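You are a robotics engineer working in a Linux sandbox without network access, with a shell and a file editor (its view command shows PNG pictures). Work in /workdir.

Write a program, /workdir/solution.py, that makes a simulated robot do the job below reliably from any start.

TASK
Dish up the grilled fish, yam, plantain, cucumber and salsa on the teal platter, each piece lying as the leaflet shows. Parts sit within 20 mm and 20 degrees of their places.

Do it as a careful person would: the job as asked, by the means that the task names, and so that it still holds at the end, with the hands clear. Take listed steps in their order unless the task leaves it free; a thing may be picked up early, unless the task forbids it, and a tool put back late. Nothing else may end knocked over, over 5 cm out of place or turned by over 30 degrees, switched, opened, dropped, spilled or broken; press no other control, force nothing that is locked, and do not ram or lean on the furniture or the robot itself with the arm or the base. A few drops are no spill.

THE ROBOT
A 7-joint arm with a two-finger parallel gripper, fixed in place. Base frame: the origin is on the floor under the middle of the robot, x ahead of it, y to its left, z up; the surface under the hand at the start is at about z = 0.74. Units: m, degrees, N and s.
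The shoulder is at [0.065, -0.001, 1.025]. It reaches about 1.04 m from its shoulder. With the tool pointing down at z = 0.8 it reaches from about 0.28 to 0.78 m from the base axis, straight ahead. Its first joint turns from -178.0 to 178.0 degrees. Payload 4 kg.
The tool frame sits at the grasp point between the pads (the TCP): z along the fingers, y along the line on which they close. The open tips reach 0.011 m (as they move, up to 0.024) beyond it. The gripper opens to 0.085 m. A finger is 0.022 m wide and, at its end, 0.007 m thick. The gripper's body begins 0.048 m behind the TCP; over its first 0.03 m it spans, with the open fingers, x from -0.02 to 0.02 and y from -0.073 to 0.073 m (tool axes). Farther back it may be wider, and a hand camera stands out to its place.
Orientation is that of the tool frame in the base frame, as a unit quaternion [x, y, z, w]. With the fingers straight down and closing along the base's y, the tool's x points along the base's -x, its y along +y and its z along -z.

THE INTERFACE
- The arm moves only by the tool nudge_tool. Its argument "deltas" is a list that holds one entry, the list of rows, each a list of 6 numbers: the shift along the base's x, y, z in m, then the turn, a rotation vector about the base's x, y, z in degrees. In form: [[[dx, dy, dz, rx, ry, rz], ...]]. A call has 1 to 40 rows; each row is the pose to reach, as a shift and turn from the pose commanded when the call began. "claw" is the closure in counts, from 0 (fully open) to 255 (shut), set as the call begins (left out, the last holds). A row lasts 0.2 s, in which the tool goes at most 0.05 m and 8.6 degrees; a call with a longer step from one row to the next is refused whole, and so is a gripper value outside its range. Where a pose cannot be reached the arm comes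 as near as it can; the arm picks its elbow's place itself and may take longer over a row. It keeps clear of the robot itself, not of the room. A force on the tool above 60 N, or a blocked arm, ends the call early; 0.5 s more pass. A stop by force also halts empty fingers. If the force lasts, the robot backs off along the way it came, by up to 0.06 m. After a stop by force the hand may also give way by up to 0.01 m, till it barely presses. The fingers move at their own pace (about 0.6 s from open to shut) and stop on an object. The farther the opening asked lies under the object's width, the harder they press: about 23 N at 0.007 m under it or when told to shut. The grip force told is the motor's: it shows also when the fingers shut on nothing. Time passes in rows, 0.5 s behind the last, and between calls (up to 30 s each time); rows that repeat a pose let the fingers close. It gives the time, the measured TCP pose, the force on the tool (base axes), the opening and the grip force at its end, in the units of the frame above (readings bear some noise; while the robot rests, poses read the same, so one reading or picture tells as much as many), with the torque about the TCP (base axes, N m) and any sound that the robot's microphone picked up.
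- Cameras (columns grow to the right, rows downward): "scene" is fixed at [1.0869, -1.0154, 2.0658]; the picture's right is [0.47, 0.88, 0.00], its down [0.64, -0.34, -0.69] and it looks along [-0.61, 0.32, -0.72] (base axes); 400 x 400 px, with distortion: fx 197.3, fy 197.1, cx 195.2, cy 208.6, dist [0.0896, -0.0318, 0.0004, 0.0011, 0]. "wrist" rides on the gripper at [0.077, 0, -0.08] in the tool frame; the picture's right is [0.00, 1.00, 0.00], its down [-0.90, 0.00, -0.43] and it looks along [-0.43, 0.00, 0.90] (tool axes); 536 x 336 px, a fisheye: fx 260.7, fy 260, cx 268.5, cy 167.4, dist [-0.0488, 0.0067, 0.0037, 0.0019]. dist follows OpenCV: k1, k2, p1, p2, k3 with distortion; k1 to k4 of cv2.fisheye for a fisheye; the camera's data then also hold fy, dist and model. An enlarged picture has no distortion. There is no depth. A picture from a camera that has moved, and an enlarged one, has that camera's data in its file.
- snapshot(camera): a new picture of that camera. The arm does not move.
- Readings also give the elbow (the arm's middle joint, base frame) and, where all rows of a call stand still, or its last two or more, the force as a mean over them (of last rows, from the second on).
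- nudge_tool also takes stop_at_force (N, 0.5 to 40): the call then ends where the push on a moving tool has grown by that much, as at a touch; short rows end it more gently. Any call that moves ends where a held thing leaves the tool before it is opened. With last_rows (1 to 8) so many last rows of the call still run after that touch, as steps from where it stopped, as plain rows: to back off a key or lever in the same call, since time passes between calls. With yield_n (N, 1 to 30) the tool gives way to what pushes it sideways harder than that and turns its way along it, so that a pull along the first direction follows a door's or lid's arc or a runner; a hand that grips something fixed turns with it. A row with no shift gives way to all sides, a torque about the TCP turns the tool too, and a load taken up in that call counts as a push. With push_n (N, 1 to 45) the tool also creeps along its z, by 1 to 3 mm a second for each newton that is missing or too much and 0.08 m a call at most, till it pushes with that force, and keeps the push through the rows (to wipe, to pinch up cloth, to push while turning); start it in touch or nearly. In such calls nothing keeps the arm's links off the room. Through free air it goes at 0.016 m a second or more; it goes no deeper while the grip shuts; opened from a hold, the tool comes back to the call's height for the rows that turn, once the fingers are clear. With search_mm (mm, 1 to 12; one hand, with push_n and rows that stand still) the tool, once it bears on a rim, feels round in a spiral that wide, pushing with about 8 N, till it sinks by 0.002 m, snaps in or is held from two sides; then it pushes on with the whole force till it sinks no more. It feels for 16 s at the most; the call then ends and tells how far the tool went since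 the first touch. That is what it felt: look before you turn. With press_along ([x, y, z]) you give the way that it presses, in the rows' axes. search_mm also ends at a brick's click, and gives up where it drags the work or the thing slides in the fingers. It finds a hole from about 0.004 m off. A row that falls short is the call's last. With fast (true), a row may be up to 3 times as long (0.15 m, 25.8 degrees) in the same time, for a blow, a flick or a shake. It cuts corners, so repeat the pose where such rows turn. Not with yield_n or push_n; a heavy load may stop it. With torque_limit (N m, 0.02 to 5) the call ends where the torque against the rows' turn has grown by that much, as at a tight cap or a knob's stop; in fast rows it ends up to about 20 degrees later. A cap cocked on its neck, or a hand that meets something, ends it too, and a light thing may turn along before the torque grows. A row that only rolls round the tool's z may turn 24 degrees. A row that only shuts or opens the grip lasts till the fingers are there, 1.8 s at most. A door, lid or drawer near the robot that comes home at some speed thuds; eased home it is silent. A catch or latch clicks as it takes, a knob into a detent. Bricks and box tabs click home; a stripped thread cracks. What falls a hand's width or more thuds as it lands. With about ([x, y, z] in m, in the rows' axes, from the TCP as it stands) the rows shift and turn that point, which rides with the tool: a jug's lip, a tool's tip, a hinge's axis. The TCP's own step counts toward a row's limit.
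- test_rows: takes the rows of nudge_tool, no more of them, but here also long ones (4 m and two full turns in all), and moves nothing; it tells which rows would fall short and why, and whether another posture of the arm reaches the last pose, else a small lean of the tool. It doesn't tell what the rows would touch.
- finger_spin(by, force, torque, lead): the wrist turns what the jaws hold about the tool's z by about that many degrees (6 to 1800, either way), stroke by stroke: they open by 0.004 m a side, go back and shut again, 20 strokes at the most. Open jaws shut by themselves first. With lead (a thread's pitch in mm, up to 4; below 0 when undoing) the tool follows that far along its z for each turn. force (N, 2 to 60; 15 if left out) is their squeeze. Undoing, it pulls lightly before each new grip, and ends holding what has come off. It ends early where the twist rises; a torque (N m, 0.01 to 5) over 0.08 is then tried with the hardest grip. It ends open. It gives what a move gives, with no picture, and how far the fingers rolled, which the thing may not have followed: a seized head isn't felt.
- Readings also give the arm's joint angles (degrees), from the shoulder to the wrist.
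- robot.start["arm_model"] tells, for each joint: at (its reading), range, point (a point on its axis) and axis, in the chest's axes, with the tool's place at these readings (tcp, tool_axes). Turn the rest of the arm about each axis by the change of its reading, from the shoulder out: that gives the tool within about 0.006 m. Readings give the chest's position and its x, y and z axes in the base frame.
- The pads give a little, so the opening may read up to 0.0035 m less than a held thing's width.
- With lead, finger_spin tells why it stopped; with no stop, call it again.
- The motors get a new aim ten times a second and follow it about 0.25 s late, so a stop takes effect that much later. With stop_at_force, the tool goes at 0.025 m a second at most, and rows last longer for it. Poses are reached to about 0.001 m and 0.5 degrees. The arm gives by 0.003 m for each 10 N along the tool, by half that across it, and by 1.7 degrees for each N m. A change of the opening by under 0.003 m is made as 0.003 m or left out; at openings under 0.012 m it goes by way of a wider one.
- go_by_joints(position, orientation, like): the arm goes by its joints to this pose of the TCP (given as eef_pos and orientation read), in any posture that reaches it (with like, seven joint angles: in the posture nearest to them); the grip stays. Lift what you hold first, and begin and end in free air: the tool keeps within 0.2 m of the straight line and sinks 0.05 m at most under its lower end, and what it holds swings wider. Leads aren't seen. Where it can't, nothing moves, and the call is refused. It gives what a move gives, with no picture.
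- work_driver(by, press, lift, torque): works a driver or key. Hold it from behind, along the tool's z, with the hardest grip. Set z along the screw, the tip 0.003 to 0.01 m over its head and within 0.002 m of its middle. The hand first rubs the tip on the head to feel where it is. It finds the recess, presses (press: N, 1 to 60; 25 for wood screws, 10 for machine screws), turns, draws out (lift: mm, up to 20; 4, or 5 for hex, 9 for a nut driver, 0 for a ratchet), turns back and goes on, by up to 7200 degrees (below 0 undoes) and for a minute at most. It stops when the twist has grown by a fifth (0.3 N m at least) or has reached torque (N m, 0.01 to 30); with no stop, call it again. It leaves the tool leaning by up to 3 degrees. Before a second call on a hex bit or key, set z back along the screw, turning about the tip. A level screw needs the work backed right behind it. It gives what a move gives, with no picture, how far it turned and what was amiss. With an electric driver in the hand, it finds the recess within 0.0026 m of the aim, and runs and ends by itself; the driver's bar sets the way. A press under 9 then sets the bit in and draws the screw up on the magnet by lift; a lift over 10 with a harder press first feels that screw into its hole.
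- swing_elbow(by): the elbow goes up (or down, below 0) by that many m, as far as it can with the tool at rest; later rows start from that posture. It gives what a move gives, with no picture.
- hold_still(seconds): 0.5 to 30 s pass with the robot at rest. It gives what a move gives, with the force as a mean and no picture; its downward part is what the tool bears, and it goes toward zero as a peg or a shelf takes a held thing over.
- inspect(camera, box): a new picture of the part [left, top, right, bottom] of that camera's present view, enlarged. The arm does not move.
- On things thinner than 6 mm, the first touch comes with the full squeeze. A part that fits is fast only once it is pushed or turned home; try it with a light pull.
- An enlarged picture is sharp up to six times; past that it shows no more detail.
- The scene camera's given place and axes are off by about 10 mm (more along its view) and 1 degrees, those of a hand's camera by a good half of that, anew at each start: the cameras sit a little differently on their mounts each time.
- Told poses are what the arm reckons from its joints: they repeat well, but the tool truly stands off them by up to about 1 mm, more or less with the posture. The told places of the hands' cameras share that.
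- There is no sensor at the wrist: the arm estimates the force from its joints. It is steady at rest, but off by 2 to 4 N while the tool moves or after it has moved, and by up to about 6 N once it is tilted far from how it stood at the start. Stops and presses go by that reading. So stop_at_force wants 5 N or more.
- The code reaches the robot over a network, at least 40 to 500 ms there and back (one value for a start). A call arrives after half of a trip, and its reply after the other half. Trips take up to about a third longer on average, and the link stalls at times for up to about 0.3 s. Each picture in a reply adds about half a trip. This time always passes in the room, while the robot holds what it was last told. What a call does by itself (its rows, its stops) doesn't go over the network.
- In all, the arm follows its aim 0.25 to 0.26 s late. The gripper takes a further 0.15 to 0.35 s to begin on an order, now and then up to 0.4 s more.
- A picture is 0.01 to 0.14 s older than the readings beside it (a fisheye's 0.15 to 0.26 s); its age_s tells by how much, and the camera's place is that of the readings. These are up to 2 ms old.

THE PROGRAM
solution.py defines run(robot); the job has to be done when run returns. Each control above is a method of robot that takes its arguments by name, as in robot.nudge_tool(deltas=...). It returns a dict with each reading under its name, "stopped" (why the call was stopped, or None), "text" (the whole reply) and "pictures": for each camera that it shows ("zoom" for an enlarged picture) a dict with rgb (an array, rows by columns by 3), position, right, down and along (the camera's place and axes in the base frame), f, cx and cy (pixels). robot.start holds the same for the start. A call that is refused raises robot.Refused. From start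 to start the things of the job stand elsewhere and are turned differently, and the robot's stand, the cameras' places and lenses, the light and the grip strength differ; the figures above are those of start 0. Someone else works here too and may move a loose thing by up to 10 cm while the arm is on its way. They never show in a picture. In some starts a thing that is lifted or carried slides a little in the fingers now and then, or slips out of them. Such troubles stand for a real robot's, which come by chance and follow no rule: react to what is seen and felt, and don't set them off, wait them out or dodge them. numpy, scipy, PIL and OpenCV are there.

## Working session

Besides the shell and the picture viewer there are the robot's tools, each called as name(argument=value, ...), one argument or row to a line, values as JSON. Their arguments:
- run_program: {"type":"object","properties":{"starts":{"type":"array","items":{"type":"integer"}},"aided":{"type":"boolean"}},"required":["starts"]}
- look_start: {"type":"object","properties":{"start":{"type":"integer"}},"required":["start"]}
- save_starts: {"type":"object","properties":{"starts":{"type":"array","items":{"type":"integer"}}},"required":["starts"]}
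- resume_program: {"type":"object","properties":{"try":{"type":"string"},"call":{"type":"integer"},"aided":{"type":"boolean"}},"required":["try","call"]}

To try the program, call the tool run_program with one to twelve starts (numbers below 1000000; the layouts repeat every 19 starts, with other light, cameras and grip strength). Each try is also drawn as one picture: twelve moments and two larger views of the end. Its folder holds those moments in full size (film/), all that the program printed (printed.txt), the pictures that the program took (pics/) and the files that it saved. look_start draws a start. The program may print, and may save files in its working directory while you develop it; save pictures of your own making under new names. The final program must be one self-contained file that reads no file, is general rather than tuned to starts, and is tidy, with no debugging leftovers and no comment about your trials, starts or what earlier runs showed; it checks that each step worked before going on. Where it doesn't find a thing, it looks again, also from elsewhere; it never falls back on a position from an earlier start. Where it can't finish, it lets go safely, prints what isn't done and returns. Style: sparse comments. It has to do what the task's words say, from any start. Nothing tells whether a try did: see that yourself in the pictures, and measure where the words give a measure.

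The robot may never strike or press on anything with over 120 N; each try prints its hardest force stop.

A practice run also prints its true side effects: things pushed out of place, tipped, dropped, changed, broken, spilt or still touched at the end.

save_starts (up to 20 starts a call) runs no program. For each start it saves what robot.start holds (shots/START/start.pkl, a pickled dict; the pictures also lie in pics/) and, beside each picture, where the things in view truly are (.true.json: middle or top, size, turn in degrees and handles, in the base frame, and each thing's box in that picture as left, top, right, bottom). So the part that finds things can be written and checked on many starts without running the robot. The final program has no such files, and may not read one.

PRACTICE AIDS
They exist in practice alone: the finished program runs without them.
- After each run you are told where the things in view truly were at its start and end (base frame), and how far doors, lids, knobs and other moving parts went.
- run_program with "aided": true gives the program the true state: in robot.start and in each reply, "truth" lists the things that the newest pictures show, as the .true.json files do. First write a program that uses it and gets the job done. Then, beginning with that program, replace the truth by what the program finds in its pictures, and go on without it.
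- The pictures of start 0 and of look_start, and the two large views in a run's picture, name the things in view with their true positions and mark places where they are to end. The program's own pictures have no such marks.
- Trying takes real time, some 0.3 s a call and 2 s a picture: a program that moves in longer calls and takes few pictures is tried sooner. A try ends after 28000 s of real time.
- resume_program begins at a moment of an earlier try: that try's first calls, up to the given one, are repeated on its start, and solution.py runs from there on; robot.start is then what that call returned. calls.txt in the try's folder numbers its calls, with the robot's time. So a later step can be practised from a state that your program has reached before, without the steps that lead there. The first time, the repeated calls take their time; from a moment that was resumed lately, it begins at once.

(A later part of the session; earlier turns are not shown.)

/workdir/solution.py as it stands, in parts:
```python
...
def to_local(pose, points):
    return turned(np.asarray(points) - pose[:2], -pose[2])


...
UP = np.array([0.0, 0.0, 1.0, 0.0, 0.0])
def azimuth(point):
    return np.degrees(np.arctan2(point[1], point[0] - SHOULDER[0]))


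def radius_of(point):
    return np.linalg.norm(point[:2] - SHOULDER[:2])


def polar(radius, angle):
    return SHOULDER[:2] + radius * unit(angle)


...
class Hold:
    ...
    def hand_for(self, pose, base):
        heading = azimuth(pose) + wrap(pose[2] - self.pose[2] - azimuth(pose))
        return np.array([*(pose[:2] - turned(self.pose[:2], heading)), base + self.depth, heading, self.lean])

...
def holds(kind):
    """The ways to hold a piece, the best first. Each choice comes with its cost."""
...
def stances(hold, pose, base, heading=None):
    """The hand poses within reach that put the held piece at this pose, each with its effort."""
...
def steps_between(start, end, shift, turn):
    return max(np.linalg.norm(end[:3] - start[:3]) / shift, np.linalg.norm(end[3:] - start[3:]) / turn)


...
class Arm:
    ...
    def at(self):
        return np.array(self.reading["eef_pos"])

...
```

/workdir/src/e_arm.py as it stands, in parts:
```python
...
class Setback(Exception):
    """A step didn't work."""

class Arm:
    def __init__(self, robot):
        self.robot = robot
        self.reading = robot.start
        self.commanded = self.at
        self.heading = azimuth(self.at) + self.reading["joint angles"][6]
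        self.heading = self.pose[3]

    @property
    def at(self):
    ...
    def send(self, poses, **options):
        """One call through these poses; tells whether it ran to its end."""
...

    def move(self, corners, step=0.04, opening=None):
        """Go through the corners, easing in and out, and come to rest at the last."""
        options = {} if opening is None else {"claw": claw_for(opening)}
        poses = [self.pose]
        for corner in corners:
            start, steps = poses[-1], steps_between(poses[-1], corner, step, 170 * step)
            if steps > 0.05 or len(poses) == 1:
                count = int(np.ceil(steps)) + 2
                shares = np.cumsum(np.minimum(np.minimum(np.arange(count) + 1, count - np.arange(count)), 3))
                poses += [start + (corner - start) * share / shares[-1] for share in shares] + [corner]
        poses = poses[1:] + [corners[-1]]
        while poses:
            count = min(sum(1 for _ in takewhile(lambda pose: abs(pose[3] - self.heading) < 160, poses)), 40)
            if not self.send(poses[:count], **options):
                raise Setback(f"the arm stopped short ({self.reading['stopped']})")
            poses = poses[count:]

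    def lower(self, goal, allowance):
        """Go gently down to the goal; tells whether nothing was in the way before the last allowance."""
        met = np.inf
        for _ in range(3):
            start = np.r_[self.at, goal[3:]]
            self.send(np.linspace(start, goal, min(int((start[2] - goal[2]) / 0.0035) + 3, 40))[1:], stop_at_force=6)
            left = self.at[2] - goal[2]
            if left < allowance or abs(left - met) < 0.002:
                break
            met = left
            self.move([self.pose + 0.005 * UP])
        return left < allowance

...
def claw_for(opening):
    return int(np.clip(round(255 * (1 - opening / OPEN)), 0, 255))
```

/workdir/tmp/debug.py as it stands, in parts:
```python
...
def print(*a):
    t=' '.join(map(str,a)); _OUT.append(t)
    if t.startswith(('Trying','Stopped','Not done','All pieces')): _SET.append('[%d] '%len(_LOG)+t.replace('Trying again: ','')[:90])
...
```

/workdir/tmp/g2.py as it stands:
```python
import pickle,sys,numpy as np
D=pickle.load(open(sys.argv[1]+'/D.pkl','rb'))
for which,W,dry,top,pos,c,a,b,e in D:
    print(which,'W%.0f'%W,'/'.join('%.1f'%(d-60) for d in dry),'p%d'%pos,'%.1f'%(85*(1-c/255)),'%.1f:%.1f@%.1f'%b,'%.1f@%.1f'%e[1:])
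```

```bash
cd /workdir; python tmp/g2.py runs/032_start18
```

```text
0 W57 0.5/0.5/0.5 p0 54.3 1.3:55.1@2.3 55.1@2.3
0 W57 0.9/-0.2/-0.2 p0 55.0 1.1:55.8@1.6 55.8@1.9
0 W57 0.5/0.5/-0.5 p1 54.3 1.5:54.4@3.5 54.4@4.0
0 W57 0.5/0.5/0.5 p1 54.0 2.0:53.7@0.0 53.7@0.0
0 W54 0.9/-0.5/-0.5 p0 51.0 1.2:51.3@1.5 51.3@1.5
0 W52 -0.2/-0.2/-0.2 p1 50.0 1.5:50.3@3.4 50.3@4.0
0 W52 0.9/-0.2/-0.2 p0 50.0 1.3:50.7@2.0 50.7@2.4
0 W52 0.9/0.9/-0.5 p0 49.7 1.3:50.0@3.9 50.3@3.3
0 W52 0.9/-0.2/-0.2 p1 49.7 1.5:50.0@3.8 50.0@3.7
0 W52 0.9/-0.5/-0.5 p0 50.0 1.3:50.7@2.6 50.7@3.0
0 W52 0.5/0.5/-0.5 p0 50.7 1.2:51.3@1.4 51.3@1.6
0 W52 -0.2/-0.2/-0.2 p0 50.3 1.3:50.7@1.8 50.7@2.1
0 W52 0.9/-0.5/-0.5 p1 49.7 1.3:50.0@4.6 50.0@4.5
0 W52 0.9/0.9/-0.5 p0 49.7 1.2:50.3@4.2 50.3@4.0
0 W52 0.9/-0.2/-0.2 p0 50.0 1.3:50.7@2.7 50.7@2.8
0 W52 0.9/0.9/-0.5 p0 49.7 1.3:50.0@4.6 50.0@5.0
0 W52 0.9/-0.2/-0.5 p0 50.0 1.3:50.7@3.1 50.7@2.8
0 W52 0.5/0.5/-0.5 p1 49.3 2.0:50.0@0.1 50.0@0.2
0 W50 0.9/-0.2/-0.2 p1 47.7 1.4:47.9@1.0 47.9@0.6
0 W48 -0.2/-0.2/-0.2 p0 45.3 1.5:46.2@4.0 46.2@3.8
0 W48 0.5/0.5/0.5 p0 46.3 1.3:47.3@2.8 47.3@2.6
0 W48 0.9/-0.2/-0.2 p0 46.0 1.3:46.2@3.8 46.2@4.3
0 W48 -0.2/-0.2/-0.2 p0 45.3 1.3:46.9@4.2 46.9@4.0
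0 W48 0.5/0.5/0.5 p1 45.0 2.1:45.2@0.2 45.6@0.0
0 W46 0.5/0.5/-0.5 p0 42.7 1.4:43.2@2.8 43.5@3.0
0 W46 0.5/0.5/-0.2 p0 42.7 1.5:39.4@22.3 42.8@0.9
0 W43 0.5/0.5/-0.5 p0 40.7 1.3:40.1@8.5 40.1@8.1
0 W43 0.5/0.5/-0.5 p0 40.7 1.2:41.5@2.4 41.5@2.8
0 W43 0.5/0.5/0.5 p0 41.3 1.3:42.2@1.5 42.2@1.4
0 W43 0.9/-0.2/-0.2 p0 40.0 1.3:41.1@3.5 41.1@3.1
0 W43 0.9/-0.2/-0.2 p0 41.0 1.3:41.5@1.9 41.5@2.0
0 W43 0.5/0.5/-0.5 p0 40.7 1.3:41.5@2.1 41.5@2.9
0 W43 -0.2/-0.2/-0.2 p0 40.3 1.3:41.1@2.6 41.1@3.1
0 W43 -0.2/-0.2/-0.2 p0 40.3 1.2:41.1@2.9 41.1@3.6
0 W43 0.9/-0.2/-0.2 p1 40.7 2.4:40.5@0.5 40.8@0.7
0 W41 0.5/0.5/-0.5 p1 38.3 1.4:35.7@22.9 38.4@0.9
0 W39 0.5/0.5/-0.8 p0 36.7 2.5:36.0@4.9 35.7@4.2
0 W39 0.5/0.5/-0.5 p0 35.7 1.3:36.4@2.1 36.4@2.6
0 W39 -0.2/-0.2/-0.2 p0 36.3 1.4:36.7@1.6 36.7@1.6
0 W39 0.9/0.9/-0.5 p1 36.3 1.4:37.1@1.4 37.1@0.8
0 W38 0.9/-0.2/-0.2 p0 36.0 1.3:36.7@2.3 36.7@1.6
0 W38 0.5/0.5/-0.5 p0 34.7 1.3:36.0@3.8 36.0@4.2
0 W38 0.5/0.5/-0.5 p0 34.7 1.3:35.7@5.0 35.7@5.7
0 W38 -0.2/-0.2/-0.2 p0 35.3 1.3:36.4@3.1 36.4@3.2
0 W38 1.2/-0.2/-0.2 p0 35.0 1.6:35.7@5.1 35.7@4.8
0 W38 0.5/0.5/0.5 p0 34.3 1.3:35.4@6.4 35.4@5.8
0 W38 0.9/-0.2/-0.2 p1 35.7 2.2:36.4@1.1 36.4@1.2
0 W38 -0.2/-0.2/-0.2 p1 35.0 2.0:38.8@0.0 35.7@0.3
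0 W36 0.9/-0.5/-0.5 p0 33.0 1.2:34.0@4.1 34.0@4.3
0 W36 0.9/-0.2/-0.2 p1 32.7 2.4:34.3@4.6 42.8@0.1
1 W57 0.5/0.5/0.5 p1 54.0 2.0:54.1@0.1 54.1@0.1
1 W54 0.9/-0.2/-0.2 p0 51.0 1.2:51.7@0.8 51.7@2.1
1 W54 0.5/0.5/0.5 p1 51.0 1.3:51.7@1.7 51.7@1.6
1 W53 0.9/0.9/-0.5 p1 49.3 2.1:49.6@0.0 49.6@0.1
1 W50 0.9/-0.5/-0.5 p0 47.0 1.3:47.3@1.6 47.6@1.7
1 W50 0.5/0.5/0.5 p0 47.3 1.2:47.6@1.4 47.6@1.1
1 W48 0.5/0.5/-0.5 p1 46.3 2.2:46.9@0.0 46.9@0.1
1 W47 0.9/0.9/-0.5 p1 43.3 1.4:43.9@4.9 43.9@4.4
1 W47 0.9/0.9/-0.5 p0 44.7 1.5:45.2@1.2 45.2@1.5
1 W47 1.2/-0.2/-0.2 p0 45.0 1.3:45.6@1.0 45.6@1.1
1 W47 0.5/0.5/0.5 p0 45.3 1.3:45.6@0.5 45.6@0.9
1 W47 0.5/0.5/-0.5 p0 44.7 1.3:45.2@1.2 45.2@1.8
1 W47 0.9/-0.2/-0.2 p0 45.0 1.2:45.2@0.8 45.2@1.0
1 W47 0.5/0.5/0.5 p0 44.3 1.4:44.9@1.3 45.2@1.7
1 W47 0.9/-0.5/-0.5 p0 44.0 1.2:44.9@2.3 44.9@2.2
1 W47 0.5/0.5/-0.5 p0 44.7 1.2:45.2@1.5 45.2@1.2
1 W47 0.9/-0.2/-0.2 p0 44.0 1.3:44.9@1.8 44.9@2.6
1 W47 0.5/0.5/-0.5 p0 44.7 1.3:45.2@1.1 45.2@1.4
1 W47 0.9/-0.2/-0.2 p1 43.7 1.5:43.9@5.0 43.9@3.7
1 W47 0.5/0.5/-0.5 p1 43.3 2.2:43.2@0.0 43.5@0.4
1 W44 0.5/0.5/0.5 p0 41.3 1.9:44.9@0.2 41.1@1.2
1 W42 0.5/0.5/0.5 p0 40.3 1.4:40.8@1.9 40.8@1.6
1 W42 0.9/-0.5/-0.5 p1 39.7 2.0:40.1@0.0 40.1@0.2
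1 W40 1.2/-0.2/-0.2 p1 37.7 1.7:38.4@5.2 38.4@4.3
1 W40 1.2/-0.2/-0.2 p0 38.0 1.2:38.4@4.6 38.4@4.4
1 W40 -0.2/-0.2/-0.2 p0 37.3 1.3:38.4@4.0 38.4@4.4
1 W40 0.5/0.5/0.5 p0 38.3 1.4:35.4@23.3 38.8@0.8
1 W40 0.5/0.5/-0.5 p0 37.7 1.2:38.1@2.0 38.1@1.0
1 W39 0.9/-0.2/-0.2 p0 36.0 1.5:36.7@5.0 36.7@5.1
1 W39 0.5/0.5/-0.5 p0 36.7 1.3:37.7@3.2 37.7@2.7
1 W39 0.5/0.5/0.5 p0 36.3 1.3:36.7@5.4 36.7@5.2
1 W39 0.9/0.9/-0.5 p0 35.7 1.3:35.7@30.0 36.4@0.7
1 W37 0.5/0.5/-0.5 p0 34.7 1.5:35.7@2.8 35.7@2.8
1 W37 0.5/0.5/-0.8 p0 34.7 1.5:35.7@3.6 35.7@3.2
1 W37 0.5/0.5/0.5 p0 34.3 1.2:34.7@5.2 34.7@5.4
1 W37 0.9/0.9/-0.5 p0 34.7 1.3:33.3@29.2 35.4@0.9
1 W37 1.2/-0.2/-0.2 p0 35.0 1.2:35.4@0.4 35.4@0.8
1 W37 0.5/0.5/0.5 p0 34.3 1.4:34.7@2.2 34.7@2.0
1 W37 0.9/-0.5/-0.5 p0 34.0 1.4:34.7@2.5 34.7@2.6
1 W37 0.5/0.5/-0.5 p1 33.3 1.2:33.3@13.6 34.0@1.8
1 W35 0.9/-0.2/-0.2 p0 33.0 2.3:36.0@2.4 33.7@1.9
1 W35 0.5/0.5/0.5 p1 32.0 1.6:32.3@4.2 32.3@5.4
1 W35 -0.2/-0.2/-0.2 p1 32.0 2.2:32.6@3.3 32.6@2.5
1 W35 0.5/0.5/-0.5 p0 33.7 1.6:33.7@0.4 33.7@0.2
1 W34 0.5/0.5/-0.5 p0 31.7 1.2:32.3@3.3 32.3@2.9
1 W34 0.5/0.5/0.5 p0 32.3 1.4:32.6@1.6 32.6@1.7
1 W34 0.9/-0.5/-0.5 p1 30.7 2.2:33.3@7.2 31.6@5.7
1 W34 0.5/0.5/0.5 p0 31.3 1.2:32.0@5.7 32.0@4.8
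1 W34 0.5/0.5/-0.5 p1 31.3 1.5:31.6@5.3 32.0@4.9
1 W34 0.5/0.5/-0.5 p1 31.3 1.7:32.0@4.6 32.0@5.1
```

```bash
cd /workdir; grep -h -B2 SHORT runs/015_*/dbg.txt | cut -c1-260 | head -40
```

```text
 locate platter False None False
 locate platter False None False
 SHORT [ 0.0095  0.3602  1.1402 94.1435 30.936 ] [ -0.1762   0.4293   1.14   118.818   31.    ] [29.6, -24.3, -41.2, 108.6, -30.3, 62.4, 29.5] None
--
 lower True [-0.0407 -0.3487 -0.3557] False
 held w0.0439 F14.6
 SHORT [  0.7496   0.1261   0.7762 134.6625  -5.7914] [ 0.5153  0.4179  0.8131 48.4846 -6.    ] [8.2, 68.2, -14.4, 41.5, 19.8, 69.1, 114.5] stopped in row 1: the held thing left the tool; the commanded pose is now the measured one
--
 view 23 n=13 p1/-0 p2/1 p2/-1 p1/-3 y2 p2/2 GONE cucumber[0.1377 0.348  0.    ]
 view 24 n=14 y182 y1
 SHORT [ -0.0572   0.3615   0.985  109.8908  24.103 ] [ -0.0746   0.3219   0.9855 112.69    24.    ] [40.9, 1.9, -65.9, 123.8, 0.6, 31.4, 3.1] None
```

```bash
cd /workdir; python - <<'EOF'
import re
p='src/e_arm.py'; s=open(p).read()
old=s[s.index("    def move(self, corners"):s.index("    def lower(self")]
new='''    def move(self, corners, step=0.04, opening=None):
        """Go through the corners and come to rest at the last."""
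        options = {} if opening is None else {"claw": claw_for(opening)}
        shortfalls = 0
        while True:
            poses, legs = eased(self.pose, corners, step)
            count = min(sum(1 for _ in takewhile(lambda pose: abs(pose[3] - self.heading) < 160, poses)), 40)
            if self.send(poses[:count], **options):
                if count == len(poses):
                    return
            elif self.reading["stopped"] or shortfalls == 3:
                raise Setback(f"the arm stopped short ({self.reading['stopped'] or 'out of reach'})")
            else:
                shortfalls += 1
                count = 1 + np.argmin([steps_between(self.pose, pose, 0.04, 7) for pose in poses[:count]])
                self.reading = self.robot.swing_elbow(by=0.2)
            corners = corners[legs[count - 1]:]

'''
s=s.replace(old,new)
s=s.replace('''class Arm:
''','''def eased(start, corners, step):
    """Poses that ease from corner to corner, and the number of the corner that each leads to."""
    poses, legs = [], []
    for leg, corner in enumerate(corners):
        steps = steps_between(start, corner, step, 170 * step)
        if steps > 0.05 or leg == 0:
            count = int(np.ceil(steps)) + 2
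            shares = np.cumsum(np.minimum(np.minimum(np.arange(count) + 1, count - np.arange(count)), 3))
            poses += [start + (corner - start) * share / shares[-1] for share in shares] + [corner]
            legs += [leg] * (count + 1)
            start = corner
    return poses + [corners[-1]], legs + [len(corners) - 1]


class Arm:
''')
open(p,'w').write(s)
EOF
cat > tmp/exp.py <<'EOF'
def run(robot):
    import pickle
    D=[]; rng=np.random.default_rng(1); C=lambda w:round(255*(1-w/85)); arm=Arm(robot)
    def go(c,n=1):
        t=arm.reading['time']; arm.reading=r=robot.nudge_tool(deltas=[[[0.0]*6]*n],claw=int(c)); return (r['time']-t,r['gripper_width']*1e3,r['gripper_force'])
    def still():
        t=arm.reading['time']; arm.reading=r=robot.hold_still(seconds=1); return (r['time']-t,r['gripper_width']*1e3,r['gripper_force'])
    T=sorted({tuple(t['centre']):t for t in robot.start['truth'] if t['name']=='grilled fish'}.values(),key=lambda t:radius_of(np.array(t['centre'])))
    try:
      for t in T:
        pose=np.r_[t['centre'][:2],t['yaw']]; W=57; out=[]
        H=min(((h.cost+e,i,h) for i,h in enumerate(holds('fish')) for _,e in stances(h,pose,.744)),key=lambda x:x[0])[2]; h=H.hand_for(pose,.744)
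        arm.move([np.r_[polar(.5,azimuth(arm.at)),.92,arm.pose[3:]],np.r_[polar(.5,azimuth(h)),.92,h[3:]],h+.07*UP,h+.035*UP],opening=.068)
        for i in range(12):
            if i%4==3:
                t=min((t for t in robot.snapshot(camera='wrist')['truth'] if t['name']=='grilled fish'),key=lambda t:np.linalg.norm(pose[:2]-t['centre'][:2]))
                pose=np.r_[t['centre'][:2],t['yaw']]; h=H.hand_for(pose,.744); arm.move([h+.035*UP])
            c=C(W-rng.uniform(1.3,3.0)); dry=[]
            while len(dry)<2 or dry[-2]-dry[-1]<.5:
                dry.append(go(c)[1]); go(51); c+=1
            c-=1
            arm.move([h],.01); b=go(c); e=still(); go(51); arm.move([h+.035*UP],.02); D.append((W,dry,c,b,e)); ask=85*(1-c/255)
            We=e[1]+np.interp(e[2],[0,.5,1.2,2.6,5.1,6.5,12],[0,.3,.9,1.9,2.9,3.7,6])
            out.append('%.1f%+.1f:%.1f@%.1f'%(ask,dry[-1]-ask,e[1]-ask,e[2])+('T' if b[0]>1.75 else '')+('!' if We<W-1.5 else ''))
            if We<W-1.5: W=We
        print(' '.join(out)); arm.move([h+.1*UP])
    finally: pickle.dump(D,open('D.pkl','wb'))
EOF
cat src/[a-z]_*.py tmp/exp.py > solution.py; python -c "import solution"; rm -rf __pycache__
```

```text
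(no output)
```

run_program(
  starts=[18,2,0,1],
  aided=true,
)

```text
start 18: the program ran to its end; ended at 416 s after 279 calls; force stops 0; side effects: dish fish1 broken; picture: runs/033_start18/film.png
truly, at the start (base frame, m): teal platter middle [0.492, 0.334, 0.749], turned -131.0 degrees; grilled fish middle [0.816, 0.172, 0.755], turned -44.0 degrees; grilled fish middle [0.76, 0.114, 0.755], turned -44.0 degrees; yam slice middle [0.403, 0.746, 0.749], turned -148.0 degrees; yam slice middle [0.429, 0.588, 0.753], turned -89.0 degrees; yam slice middle [0.283, 0.611, 0.753], turned -45.0 degrees; yam slice middle [0.219, 0.68, 0.749], turned 70.0 degrees; plantain slice middle [0.219, 0.571, 0.752], turned 45.0 degrees; plantain slice middle [0.288, 0.508, 0.752], turned 107.0 degrees; plantain slice middle [0.229, 0.372, 0.748], turned 144.0 degrees; plantain slice middle [0.186, 0.507, 0.752], turned -45.0 degrees; plantain slice middle [0.274, 0.425, 0.752], turned 8.0 degrees; salsa pot middle [0.645, 0.098, 0.765], turned 81.0 degrees; white tray middle [0.289, 0.553, 0.746], turned -45.0 degrees
truly, at the end (base frame, m): teal platter middle [0.492, 0.334, 0.749], turned -131.0 degrees; grilled fish middle [0.815, 0.169, 0.755], turned -44.0 degrees; grilled fish middle [0.76, 0.112, 0.755], turned -43.0 degrees; cucumber slice middle [0.747, 0.026, 0.752], turned -44.0 degrees; cucumber slice middle [0.704, -0.019, 0.752], turned -44.0 degrees; salsa pot middle [0.645, 0.098, 0.765], turned 81.0 degrees; red tray middle [0.744, 0.095, 0.746], turned -44.0 degrees; orange napkin middle [1.053, 0.24, 0.759], its own corners [[1.072, 0.309, 0.758], [1.181, 0.246, 0.761], [1.123, 0.141, 0.741], [0.924, 0.26, 0.741]],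 38% lying open; fish platter leaflet middle [0.713, 0.565, 0.873], turned -44.0 degrees
54.3+0.1:0.8@2.2 53.3-0.6:0.8@4.8 55.0-0.3:0.8@2.0 53.7-0.7:1.0@3.8 54.7-0.3:0.4@0.1T! 52.3+0.1:0.1@0.7! 49.7-0.1:1.0@3.3 50.7-0.4:0.6@2.1 50.3-0.3:1.0@2.1 51.0-0.3:0.7@2.4 49.7-0.1:1.0@3.8 49.7-0.1:1.0@4.4
54.7-0.3:0.4@2.2 53.3-0.3:1.1@3.9 54.3-0.2:0.8@2.8 54.0+0.1:0.7@3.3 55.0-0.3:0.8@1.2 54.3+0.1:0.8@2.5 55.0-0.3:0.8@1.8 54.7-0.3:0.4@2.4 53.3-0.3:1.1@4.6 54.3+0.1:0.8@2.4 54.0+0.1:1.1@3.1 53.0-0.3:1.4@4.4

start 2: the program ran to its end; ended at 427 s after 279 calls; force stops 0; side effects: none; picture: runs/033_start2/film.png
truly, at the start (base frame, m): teal platter middle [0.523, 0.378, 0.749], turned -47.0 degrees; grilled fish middle [0.789, 0.201, 0.755], turned -45.0 degrees; grilled fish middle [0.733, 0.144, 0.755], turned -45.0 degrees; yam slice middle [0.359, 0.746, 0.749], turned -1.0 degrees; yam slice middle [0.388, 0.608, 0.753], turned -31.0 degrees; yam slice middle [0.247, 0.646, 0.753], turned -45.0 degrees; yam slice middle [0.331, 0.557, 0.753], turned -67.0 degrees; plantain slice middle [0.184, 0.607, 0.752], turned 45.0 degrees; plantain slice middle [0.228, 0.563, 0.752], turned 45.0 degrees; plantain slice middle [0.215, 0.386, 0.748], turned 129.0 degrees; plantain slice middle [0.142, 0.531, 0.752], turned 117.0 degrees; plantain slice middle [0.194, 0.474, 0.752], turned -127.0 degrees; cucumber slice middle [0.717, 0.057, 0.752], turned -45.0 degrees; cucumber slice middle [0.673, 0.013, 0.752], turned -45.0 degrees; salsa pot middle [0.636, 0.128, 0.765], turned -45.0 degrees; red tray middle [0.716, 0.126, 0.746], turned -45.0 degrees
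truly, at the end (base frame, m): teal platter middle [0.523, 0.378, 0.749], turned -47.0 degrees; grilled fish middle [0.792, 0.201, 0.755], turned -45.0 degrees; grilled fish middle [0.733, 0.144, 0.755], turned -45.0 degrees; cucumber slice middle [0.717, 0.056, 0.752], turned -45.0 degrees; cucumber slice middle [0.673, 0.013, 0.752], turned -45.0 degrees; salsa pot middle [0.636, 0.128, 0.765], turned -45.0 degrees; red tray middle [0.716, 0.126, 0.746], turned -45.0 degrees; orange napkin middle [1.018, 0.275, 0.759], its own corners [[1.037, 0.344, 0.758], [1.146, 0.281, 0.761], [1.088, 0.176, 0.741], [0.889, 0.295, 0.741]], 38% lying open; fish platter leaflet middle [0.748, 0.535, 0.873], turned -49.0 degrees
54.3+0.1:0.8@2.6 53.0-0.1:1.4@4.4 55.0-0.2:0.5@1.9 53.7-0.4:1.1@3.5 54.3+0.1:0.8@2.4 54.0+0.0:0.8@3.3 53.7-0.1:1.1@3.5 54.7-0.3:0.4@3.0 54.3-0.3:0.8@2.7 55.0-0.2:0.5@2.4 53.3-0.0:1.1@4.6 54.3-0.3:0.8@2.6
54.0-0.4:0.8@3.0 53.7-0.1:1.1@3.8 54.7-0.3:0.4@2.8 54.3-0.3:0.8@2.9 55.0-0.2:0.5@1.7 54.3+0.1:0.8@2.6 55.0-0.2:0.5@2.2 54.7-0.3:0.4@2.8 53.3-0.0:1.1@5.1 54.3-0.3:0.8@3.1 54.0+0.0:0.8@3.3 53.7-0.1:1.1@3.2

start 0: the program ran to its end; ended at 364 s after 259 calls; force stops 0; side effects: none; picture: runs/033_start0/film.png
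truly, at the start (base frame, m): teal platter middle [0.437, 0.373, 0.749], turned -46.0 degrees; grilled fish middle [0.754, 0.236, 0.755], turned -45.0 degrees; grilled fish middle [0.697, 0.179, 0.755], turned -45.0 degrees; yam slice middle [0.287, 0.7, 0.753], turned 42.0 degrees; yam slice middle [0.351, 0.663, 0.753], turned -137.0 degrees; yam slice middle [0.315, 0.865, 0.749], turned -11.0 degrees; plantain slice middle [0.148, 0.642, 0.752], turned 45.0 degrees; plantain slice middle [0.192, 0.598, 0.752], turned 45.0 degrees; plantain slice middle [0.236, 0.554, 0.752], turned 45.0 degrees; plantain slice middle [0.091, 0.573, 0.752], turned -101.0 degrees; plantain slice middle [0.172, 0.521, 0.752], turned -45.0 degrees; cucumber slice middle [0.638, 0.048, 0.752], turned -45.0 degrees; salsa pot middle [0.576, 0.109, 0.765], turned -104.0 degrees; white tray middle [0.218, 0.624, 0.746], turned -45.0 degrees
truly, at the end (base frame, m): teal platter middle [0.437, 0.373, 0.749], turned -46.0 degrees; grilled fish middle [0.754, 0.235, 0.755], turned -45.0 degrees; grilled fish middle [0.697, 0.179, 0.755], turned -45.0 degrees; yam slice middle [0.351, 0.663, 0.753], turned -137.0 degrees; cucumber slice middle [0.672, 0.1, 0.752], turned 140.0 degrees; cucumber slice middle [0.638, 0.048, 0.752], turned -45.0 degrees; salsa pot middle [0.576, 0.109, 0.765], turned -104.0 degrees; red tray middle [0.68, 0.161, 0.746], turned -45.0 degrees; orange napkin middle [0.983, 0.31, 0.759], its own corners [[1.001, 0.379, 0.758], [1.11, 0.317, 0.761], [1.053, 0.212, 0.741], [0.854, 0.33, 0.741]], 38% lying open; fish platter leaflet middle [0.691, 0.586, 0.873], turned -38.0 degrees
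54.3+0.1:1.3@1.9 53.3-0.2:1.5@3.5 54.7-0.3:0.9@1.9 53.7-0.6:1.5@2.7 55.0-0.2:0.6@0.2 54.7-0.3:-0.3@0.4! 51.7+0.0:1.0@2.3 51.7+0.0:1.0@2.0 51.7+0.0:1.0@2.2 52.7+0.0:0.9@1.4 51.3-0.1:1.4@3.0 51.7-0.5:1.0@2.4
54.7-0.3:0.9@2.3 53.7-0.6:1.5@3.6 55.0-0.2:-0.2@0.3! 52.7+0.0:0.9@2.4 52.7-0.2:0.9@2.1 52.7-0.2:0.9@2.3 52.7-0.2:0.9@2.1 52.7-0.2:0.9@2.5 51.7-0.5:1.4@3.7 53.0-0.3:1.0@1.9 52.7+0.0:0.9@1.8 51.7+0.0:1.4@2.9

start 1: the program ran to its end; ended at 440 s after 261 calls; force stops 0; side effects: dish fish1 broken; picture: runs/033_start1/film.png
truly, at the start (base frame, m): teal platter middle [0.43, 0.302, 0.749], turned -37.0 degrees; grilled fish middle [0.719, 0.13, 0.755], turned -45.0 degrees; grilled fish middle [0.662, 0.073, 0.755], turned -45.0 degrees; yam slice middle [0.221, 0.583, 0.753], turned -82.0 degrees; yam slice middle [0.398, 0.651, 0.749], turned -119.0 degrees; yam slice middle [0.121, 0.676, 0.749], turned -125.0 degrees; yam slice middle [0.261, 0.507, 0.753], turned -31.0 degrees; plantain slice middle [0.113, 0.536, 0.752], turned 45.0 degrees; plantain slice middle [0.17, 0.498, 0.752], turned -42.0 degrees; plantain slice middle [0.201, 0.448, 0.752], turned 45.0 degrees; plantain slice middle [0.077, 0.46, 0.752], turned -125.0 degrees; plantain slice middle [0.136, 0.415, 0.752], turned -45.0 degrees; cucumber slice middle [0.646, -0.014, 0.752], turned -45.0 degrees; cucumber slice middle [0.615, -0.061, 0.752], turned 97.0 degrees; salsa pot middle [0.537, -0.009, 0.765], turned -22.0 degrees; fish platter leaflet middle [0.676, 0.461, 0.873], turned -46.0 degrees
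truly, at the end (base frame, m): teal platter middle [0.43, 0.302, 0.749], turned -37.0 degrees; grilled fish middle [0.719, 0.13, 0.755], turned -45.0 degrees; grilled fish middle [0.662, 0.073, 0.755], turned -45.0 degrees; cucumber slice middle [0.646, -0.014, 0.752], turned -45.0 degrees; cucumber slice middle [0.615, -0.061, 0.752], turned 97.0 degrees; salsa pot middle [0.537, -0.009, 0.765], turned -22.0 degrees; red tray middle [0.645, 0.055, 0.746], turned -45.0 degrees; orange napkin middle [0.947, 0.204, 0.759], its own corners [[0.966, 0.273, 0.758], [1.075, 0.211, 0.761], [1.017, 0.105, 0.741], [0.818, 0.224, 0.741]], 38% lying open; fish platter leaflet middle [0.676, 0.461, 0.873], turned -46.0 degrees
54.3-0.0:1.0@2.6 53.0-0.2:1.3@4.1 55.0-0.3:0.7@1.8 53.7-0.5:0.3@0.1! 52.0+0.1:0.1@0.0! 49.3-0.1:0.7@2.9 49.0-0.2:0.6@2.8 49.7-0.1:0.6@1.8 49.3-0.5:0.7@2.9 50.0-0.4:0.3@1.9T 49.3-0.1:0.7@1.7 49.0-0.2:0.6@3.1
54.7-0.4:0.6@1.9 53.3-0.1:1.0@4.0 55.0+0.3:0.7@1.3 54.7-0.4:0.6@1.6 55.0-0.3:0.7@1.7 54.7-0.4:0.6@2.1 55.0-0.3:0.7@2.0 54.7-0.4:0.6@2.2 54.0+0.0:0.7@2.6 54.7+0.0:0.6@1.4 54.3-0.3:1.0@2.6 53.0-0.2:1.3@4.3
```

```bash
cd /workdir; cat > tmp/exp.py <<'EOF'
def run(robot):
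    last=[robot.start]
    def go(c,rows=((0,)*6,)):
        t=last[0]['time']; last[0]=r=robot.nudge_tool(deltas=[[list(map(float,x)) for x in rows]],claw=int(c)); return (r['time']-t,r['gripper_width']*1e3)
    def still():
        last[0]=r=robot.hold_still(seconds=.5); return r['gripper_width']*1e3
    sg=1
    for d in range(1,12):
        out=[]
        for rep,s in enumerate((81,82,83,81)):
            go(51); a=go(s)[1]; sg=-sg
            b=go(s+d) if rep==3 else go(s+d,[(0,0,.006*sg,0,0,0)])
            out.append('%.1f> %.1f:%.1f %.1f %.1f'%(a,b[0],a-b[1],a-still(),a-still()))
        print('%.1f'%(d/3),' | '.join(out))
EOF
cat src/[a-z]_*.py tmp/exp.py > solution.py; python -c "import solution"; rm -rf __pycache__
```

```text
(no output)
```

run_program(
  starts=[18],
  aided=true,
)

```text
start 18: the program ran to its end; ended at 261 s after 220 calls; force stops 0; side effects: none; picture: runs/034_start18/film.png
truly, at the start (base frame, m): teal platter middle [0.492, 0.334, 0.749], turned -131.0 degrees; grilled fish middle [0.816, 0.172, 0.755], turned -44.0 degrees; grilled fish middle [0.76, 0.114, 0.755], turned -44.0 degrees; yam slice middle [0.403, 0.746, 0.749], turned -148.0 degrees; yam slice middle [0.429, 0.588, 0.753], turned -89.0 degrees; yam slice middle [0.283, 0.611, 0.753], turned -45.0 degrees; yam slice middle [0.219, 0.68, 0.749], turned 70.0 degrees; plantain slice middle [0.219, 0.571, 0.752], turned 45.0 degrees; plantain slice middle [0.288, 0.508, 0.752], turned 107.0 degrees; plantain slice middle [0.229, 0.372, 0.748], turned 144.0 degrees; plantain slice middle [0.186, 0.507, 0.752], turned -45.0 degrees; plantain slice middle [0.274, 0.425, 0.752], turned 8.0 degrees; salsa pot middle [0.645, 0.098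, 0.765], turned 81.0 degrees; white tray middle [0.289, 0.553, 0.746], turned -45.0 degrees
truly, at the end (base frame, m): teal platter middle [0.492, 0.334, 0.749], turned -131.0 degrees; grilled fish middle [0.816, 0.172, 0.755], turned -44.0 degrees; grilled fish middle [0.76, 0.114, 0.755], turned -44.0 degrees; yam slice middle [0.403, 0.746, 0.749], turned -148.0 degrees; yam slice middle [0.283, 0.611, 0.753], turned -45.0 degrees; yam slice middle [0.219, 0.68, 0.749], turned 70.0 degrees; plantain slice middle [0.219, 0.571, 0.752], turned 45.0 degrees; plantain slice middle [0.288, 0.508, 0.752], turned 107.0 degrees; plantain slice middle [0.229, 0.372, 0.748], turned 144.0 degrees; plantain slice middle [0.186, 0.507, 0.752], turned -45.0 degrees; plantain slice middle [0.274, 0.425, 0.752], turned 8.0 degrees; salsa pot middle [0.645, 0.098, 0.765], turned 81.0 degrees; white tray middle [0.289, 0.553, 0.746], turned -45.0 degrees
0.3 58.5> 0.8:0.0 0.0 0.0 | 58.5> 0.9:0.0 0.0 0.0 | 57.1> 0.9:0.0 0.0 0.0 | 58.5> 0.9:0.0 0.0 0.0
0.7 58.5> 0.8:0.0 0.0 0.0 | 58.5> 0.8:0.0 0.0 0.0 | 57.1> 0.9:0.0 0.0 0.0 | 58.5> 0.9:0.0 0.0 0.0
1.0 58.5> 0.8:0.0 0.0 0.0 | 58.5> 0.9:0.0 0.0 0.0 | 57.1> 0.9:0.0 0.0 0.0 | 58.5> 0.8:0.0 0.0 0.0
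1.3 58.5> 0.9:0.0 0.0 0.0 | 58.5> 0.9:0.0 0.0 0.0 | 57.1> 0.9:0.0 0.0 0.0 | 58.5> 0.8:0.0 0.0 0.0
1.7 58.5> 0.9:0.0 0.0 0.0 | 58.5> 1.4:3.4 3.4 3.4 | 57.1> 0.9:0.0 0.0 0.0 | 58.5> 0.8:0.0 0.0 0.0
2.0 58.5> 1.4:3.4 3.4 3.4 | 58.5> 1.4:3.4 3.4 3.4 | 57.1> 0.8:0.0 0.0 0.0 | 58.5> 1.4:3.4 3.4 3.4
2.3 58.5> 1.4:3.4 3.4 3.4 | 58.5> 1.4:3.4 3.4 3.4 | 57.1> 1.4:2.7 2.7 2.7 | 58.5> 1.4:3.4 3.4 3.4
2.7 58.5> 1.4:3.4 3.4 3.4 | 58.5> 1.4:3.4 3.4 3.4 | 57.1> 1.3:2.7 2.7 2.7 | 58.5> 1.4:3.4 3.4 3.4
3.0 58.5> 1.4:3.4 3.4 3.4 | 58.5> 1.4:3.4 3.4 3.4 | 57.1> 1.3:2.7 2.7 2.7 | 58.5> 1.4:3.4 3.4 3.4
3.3 58.5> 1.4:3.4 3.4 3.4 | 58.5> 1.4:4.1 4.1 4.1 | 57.1> 1.3:2.7 2.7 2.7 | 58.5> 1.3:3.4 3.4 3.4
3.7 58.5> 1.4:4.1 4.1 4.1 | 58.5> 1.4:4.1 4.1 4.1 | 57.1> 1.4:2.7 2.7 2.7 | 58.5> 1.3:4.1 4.1 4.1
```

```bash
cd /workdir; cat > tmp/exp.py <<'EOF'
def run(robot):
    import pickle
    D=[]; rng=np.random.default_rng(1); C=lambda w:round(255*(1-w/85)); arm=Arm(robot)
    def go(c,n=1):
        t=arm.reading['time']; arm.reading=r=robot.nudge_tool(deltas=[[[0.0]*6]*n],claw=int(c)); return (r['time']-t,r['gripper_width']*1e3,r['gripper_force'])
    def still(s=1):
        t=arm.reading['time']; arm.reading=r=robot.hold_still(seconds=s); return (r['time']-t,r['gripper_width']*1e3,r['gripper_force'])
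    T=sorted({tuple(t['centre']):t for t in robot.start['truth'] if t['name']=='grilled fish'}.values(),key=lambda t:radius_of(np.array(t['centre'])))
    try:
      for k,t in enumerate(T):
        pose=np.r_[t['centre'][:2],t['yaw']]; W=57; out=[]
        H=min(((h.cost+e,i,h) for i,h in enumerate(holds('fish')) for _,e in stances(h,pose,.744)),key=lambda x:x[0])[2]; h=H.hand_for(pose,.744)
        arm.move([np.r_[polar(.5,azimuth(arm.at)),.92,arm.pose[3:]],np.r_[polar(.5,azimuth(h)),.92,h[3:]],h+.07*UP,h+.035*UP],opening=.068); arm.move([h],.01)
        for i in range(12):
            if i%4==3:
                t=min((t for t in robot.snapshot(camera='wrist')['truth'] if t['name']=='grilled fish'),key=lambda t:np.linalg.norm(pose[:2]-t['centre'][:2]))
                pose=np.r_[t['centre'][:2],t['yaw']]; h=H.hand_for(pose,.744); arm.move([h])
            c1=C(W+rng.uniform(-1.2,.7)); a=go(c1); c=C(a[1]-1.6)
            for n in range(6):
                b=go(c)
                if b[1]<a[1]-.6 or b[2]>a[2]+1: break
                c+=1
            e=go(C(b[1])) if k else still(.5)
            try: arm.move([h+.03*UP],.02); f=still(3); arm.move([h],.01)
            except Setback: f=(0,0,0); arm.move([h],.01)
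            g=still(.5); go(51); ask=85*(1-c/255); D.append((W,c1,a,c,b,e,f,g))
            We=g[1]+np.interp(g[2],[0,.5,1.2,2.6,5.1,6.5,12],[0,.3,.9,1.9,2.9,3.7,6])
            out.append('%.1f:%.1f@%.1f %d %.1f:%.1f@%.1f %.1f %.1f@%.1f'%(85*(1-c1/255),a[1],a[2],n,ask,b[1],b[2],e[2],f[1],f[2])+('T' if b[0]>1.75 else '')+('!' if We<W-1.5 else ''))
            if We<W-1.5: W=We
        open('out.txt','a').write('\n'.join(out)+'\n\n'); arm.move([h+.1*UP])
    finally: pickle.dump(D,open('D.pkl','wb'))
EOF
cat src/[a-z]_*.py tmp/exp.py > solution.py; python -c "import solution"; rm -rf __pycache__
```

```text
(no output)
```

run_program(
  starts=[18,0],
  aided=true,
)

```text
start 18: the program ran to its end; ended at 403 s after 247 calls; force stops 0; side effects: dish fish0 broken; picture: runs/035_start18/film.png
truly, at the start (base frame, m): teal platter middle [0.492, 0.334, 0.749], turned -131.0 degrees; grilled fish middle [0.816, 0.172, 0.755], turned -44.0 degrees; grilled fish middle [0.76, 0.114, 0.755], turned -44.0 degrees; yam slice middle [0.403, 0.746, 0.749], turned -148.0 degrees; yam slice middle [0.429, 0.588, 0.753], turned -89.0 degrees; yam slice middle [0.283, 0.611, 0.753], turned -45.0 degrees; yam slice middle [0.219, 0.68, 0.749], turned 70.0 degrees; plantain slice middle [0.219, 0.571, 0.752], turned 45.0 degrees; plantain slice middle [0.288, 0.508, 0.752], turned 107.0 degrees; plantain slice middle [0.229, 0.372, 0.748], turned 144.0 degrees; plantain slice middle [0.186, 0.507, 0.752], turned -45.0 degrees; plantain slice middle [0.274, 0.425, 0.752], turned 8.0 degrees; salsa pot middle [0.645, 0.098, 0.765], turned 81.0 degrees; white tray middle [0.289, 0.553, 0.746], turned -45.0 degrees
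truly, at the end (base frame, m): teal platter middle [0.492, 0.334, 0.749], turned -131.0 degrees; grilled fish middle [0.815, 0.166, 0.755], turned -44.0 degrees; grilled fish middle [0.759, 0.11, 0.755], turned -44.0 degrees; cucumber slice middle [0.747, 0.026, 0.752], turned -44.0 degrees; cucumber slice middle [0.704, -0.019, 0.752], turned -44.0 degrees; salsa pot middle [0.645, 0.098, 0.765], turned 81.0 degrees; red tray middle [0.744, 0.095, 0.746], turned -44.0 degrees; orange napkin middle [1.053, 0.24, 0.759], its own corners [[1.072, 0.309, 0.758], [1.181, 0.246, 0.761], [1.123, 0.141, 0.741], [0.924, 0.26, 0.741]], 38% lying open; fish platter leaflet middle [0.713, 0.565, 0.873], turned -44.0 degrees

start 0: the program ran to its end; ended at 382 s after 252 calls; force stops 0; side effects: dish fish1 broken; picture: runs/035_start0/film.png
truly, at the start (base frame, m): teal platter middle [0.437, 0.373, 0.749], turned -46.0 degrees; grilled fish middle [0.754, 0.236, 0.755], turned -45.0 degrees; grilled fish middle [0.697, 0.179, 0.755], turned -45.0 degrees; yam slice middle [0.287, 0.7, 0.753], turned 42.0 degrees; yam slice middle [0.351, 0.663, 0.753], turned -137.0 degrees; yam slice middle [0.315, 0.865, 0.749], turned -11.0 degrees; plantain slice middle [0.148, 0.642, 0.752], turned 45.0 degrees; plantain slice middle [0.192, 0.598, 0.752], turned 45.0 degrees; plantain slice middle [0.236, 0.554, 0.752], turned 45.0 degrees; plantain slice middle [0.091, 0.573, 0.752], turned -101.0 degrees; plantain slice middle [0.172, 0.521, 0.752], turned -45.0 degrees; cucumber slice middle [0.638, 0.048, 0.752], turned -45.0 degrees; salsa pot middle [0.576, 0.109, 0.765], turned -104.0 degrees; white tray middle [0.218, 0.624, 0.746], turned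 -45.0 degrees
truly, at the end (base frame, m): teal platter middle [0.437, 0.373, 0.749], turned -46.0 degrees; grilled fish middle [0.753, 0.236, 0.755], turned -48.0 degrees; grilled fish middle [0.697, 0.179, 0.755], turned -45.0 degrees; yam slice middle [0.351, 0.663, 0.753], turned -137.0 degrees; cucumber slice middle [0.672, 0.1, 0.752], turned 140.0 degrees; cucumber slice middle [0.638, 0.048, 0.752], turned -45.0 degrees; salsa pot middle [0.576, 0.109, 0.765], turned -104.0 degrees; red tray middle [0.68, 0.161, 0.746], turned -45.0 degrees; orange napkin middle [0.983, 0.31, 0.759], its own corners [[1.001, 0.379, 0.758], [1.11, 0.317, 0.761], [1.053, 0.212, 0.741], [0.854, 0.33, 0.741]], 38% lying open; fish platter leaflet middle [0.691, 0.586, 0.873], turned -38.0 degrees
```

```bash
cd /workdir; paste runs/035_start18/out.txt runs/035_start0/out.txt
```

```text
56.7:57.1@0.0 2 55.0:55.1@2.3 2.2 55.1@1.8	56.7:57.1@0.1 2 55.0:55.6@2.0 1.6 55.2@1.4
57.7:58.1@0.1 2 55.7:55.8@1.1 1.8 55.8@1.0	57.7:58.0@0.0 2 55.7:56.1@1.3 1.3 56.1@0.4
56.0:56.4@0.5 0 54.7:54.7@3.1 3.2 54.7@3.1	56.0:56.5@0.6 3 54.0:54.4@0.4 0.4 54.4@0.0!
57.7:57.5@0.1 2 55.3:55.1@2.0 2.4 55.1@1.8	55.3:55.6@0.0 2 53.3:53.1@1.0 1.1 53.1@1.7
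56.3:57.1@0.0 2 55.0:55.1@2.5 3.2 55.1@2.4	54.0:54.4@0.0 0 52.7:61.9@1.3 0.0 53.1@0.0
56.7:56.8@0.1 0 55.3:56.1@0.0 0.1 56.1@0.0	54.3:54.0@0.1 2 51.7:52.1@1.2 1.1 52.1@1.5
57.3:58.1@0.0 2 55.7:54.7@0.2 0.1 54.7@0.0!	55.0:54.8@0.0 2 52.7:52.5@1.0 0.5 52.1@0.6!
54.3:54.7@0.0 2 52.3:52.4@1.8 1.5 52.4@1.8	51.7:52.5@0.3 2 50.3:51.7@0.0 0.1 51.7@0.1
54.7:54.4@0.1 2 52.0:52.4@2.5 1.8 52.0@1.8	52.0:52.5@0.1 2 50.3:50.4@1.7 1.2 50.4@1.4
53.7:54.1@0.1 2 51.7:52.0@2.8 2.8 52.0@2.4	51.0:51.7@0.7 0 50.0:50.8@0.5 1.4 50.8@0.7
55.0:54.7@0.0 2 52.3:52.4@2.0 2.3 52.4@1.3	52.3:52.5@0.0 2 50.3:50.4@1.4 1.4 50.4@1.3
54.7:55.1@0.0 2 53.0:52.7@1.6 1.6 52.7@0.8	52.0:52.1@0.1 2 49.7:50.4@2.3 1.7 50.0@1.1
	
56.3:56.8@0.1 1 55.0:56.1@1.4 1.4 56.1@0.9	56.3:57.1@0.0 3 54.7:55.6@0.0 0.1 55.6@0.1
57.3:58.1@0.0 2 55.7:55.8@1.9 1.7 55.8@2.1	57.3:57.5@0.1 2 55.3:54.8@0.9 0.7 54.8@0.9
56.3:56.4@0.1 0 54.7:54.7@3.6 3.6 54.7@3.8	56.3:56.7@0.1 0 55.0:54.8@1.1 1.4 54.4@1.0
56.7:56.8@0.2 3 54.3:55.1@0.1 0.0 55.1@0.1T!	56.7:56.5@0.0 2 54.3:54.4@1.8 1.9 54.4@1.3!
54.3:54.1@0.2 2 51.7:52.0@1.5 2.2 52.0@1.2!	54.3:54.8@0.6 1 53.0:54.4@1.8 1.4 54.4@1.6
53.0:52.7@0.3 0 51.0:51.3@2.9 3.4 51.3@3.5	55.0:55.2@1.0 1 53.3:54.4@1.9 1.5 54.4@1.4
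52.7:52.7@0.4 0 51.0:51.3@3.4 3.1 50.7@2.9	54.7:54.8@1.0 0 53.3:54.8@2.5 1.8 54.4@2.1
52.7:52.7@0.5 0 51.0:51.3@3.2 3.5 51.3@3.5	54.7:55.2@0.0 1 53.3:54.0@0.4 0.9 53.6@0.1
53.7:53.7@0.0 2 51.3:51.7@2.7 1.6 51.7@2.1	55.7:56.1@0.3 2 53.7:53.6@1.6 1.4 53.6@0.7
52.7:53.0@0.1 2 50.7:51.3@2.4 2.5 51.3@2.3	54.7:54.4@0.0 2 52.0:52.7@1.9 2.2 52.7@2.8
53.0:53.0@0.1 2 50.7:51.3@2.7 3.2 51.3@2.4	55.0:55.6@0.1 2 53.3:53.6@1.4 1.3 53.1@1.4
54.0:54.1@0.0 2 51.7:51.7@2.1 1.9 51.7@1.6	56.0:56.5@0.0 4 53.7:53.6@0.6 1.3 53.6@1.0
	
```

```bash
cd /workdir; cat > tmp/exp.py <<'EOF'
def run(robot):
    rng=np.random.default_rng(1); C=lambda w:round(255*(1-w/85)); arm=Arm(robot)
    def go(c,n=1):
        t=arm.reading['time']; arm.reading=r=robot.nudge_tool(deltas=[[[0.0]*6]*n],claw=int(c)); return (r['time']-t,r['gripper_width']*1e3,r['gripper_force'])
    def still(s=1):
        t=arm.reading['time']; arm.reading=r=robot.hold_still(seconds=s); return (r['time']-t,r['gripper_width']*1e3,r['gripper_force'])
    def fish(pose):
        return min((t for t in robot.snapshot(camera='wrist')['truth'] if t['name']=='grilled fish'),key=lambda t:np.linalg.norm(pose[:2]-t['centre'][:2]))
    T=sorted({tuple(t['centre']):t for t in robot.start['truth'] if t['name']=='grilled fish'}.values(),key=lambda t:radius_of(np.array(t['centre'])))
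    for k,t in enumerate(T):
        pose=np.r_[t['centre'][:2],t['yaw']]; out=[]
        H=min(((h.cost+e,i,h) for i,h in enumerate(holds('fish')) for _,e in stances(h,pose,.744)),key=lambda x:x[0])[2]; h=H.hand_for(pose,.744)
        arm.move([np.r_[polar(.5,azimuth(arm.at)),.92,arm.pose[3:]],np.r_[polar(.5,azimuth(h)),.92,h[3:]],h+.07*UP,h+.035*UP],opening=.068)
        out.append('lean %d'%H.lean)
        for i in range(10):
            h=H.hand_for(pose,.744); arm.move([h],.01)
            go(C(57.7)); arm.move([h+.017*UP],.01); a=go(C(rng.uniform(52,54))); a2=go(C(a[1]+1.4)); z0=arm.reading['ft_force'][2]
            arm.send(np.linspace(arm.pose,h,9)[1:]); b=(arm.opening*1e3,arm.reading['gripper_force'],arm.reading['ft_force'][2]-z0,(arm.at[2]-h[2])*1e3)
            e=go(C(b[0]))
            try: arm.move([h+.03*UP],.02); f=still(2); t=fish(pose); arm.move([h],.01)
            except Setback: f=(0,0,0); t=fish(pose); arm.move([h],.01)
            go(51); d=to_local(pose,t['centre'][:2])*1e3
            out.append('%.1f/%.1f > %.1f@%.1f z%.1f/%.1f %.1f@%.1f'%(a[1],a2[1],*b,f[1],f[2])+' %.0f,%.0f,%.0f T%d'%(*d,t['centre'][2]*1e3-785,t['tilt']))
            t=fish(pose); pose=np.r_[t['centre'][:2],t['yaw']]
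        open('out.txt','a').write('\n'.join(out)+'\n'); arm.move([h+.1*UP])
EOF
cat src/[a-z]_*.py tmp/exp.py > solution.py; python -c "import solution"; rm -rf __pycache__
```

```text
(no output)
```

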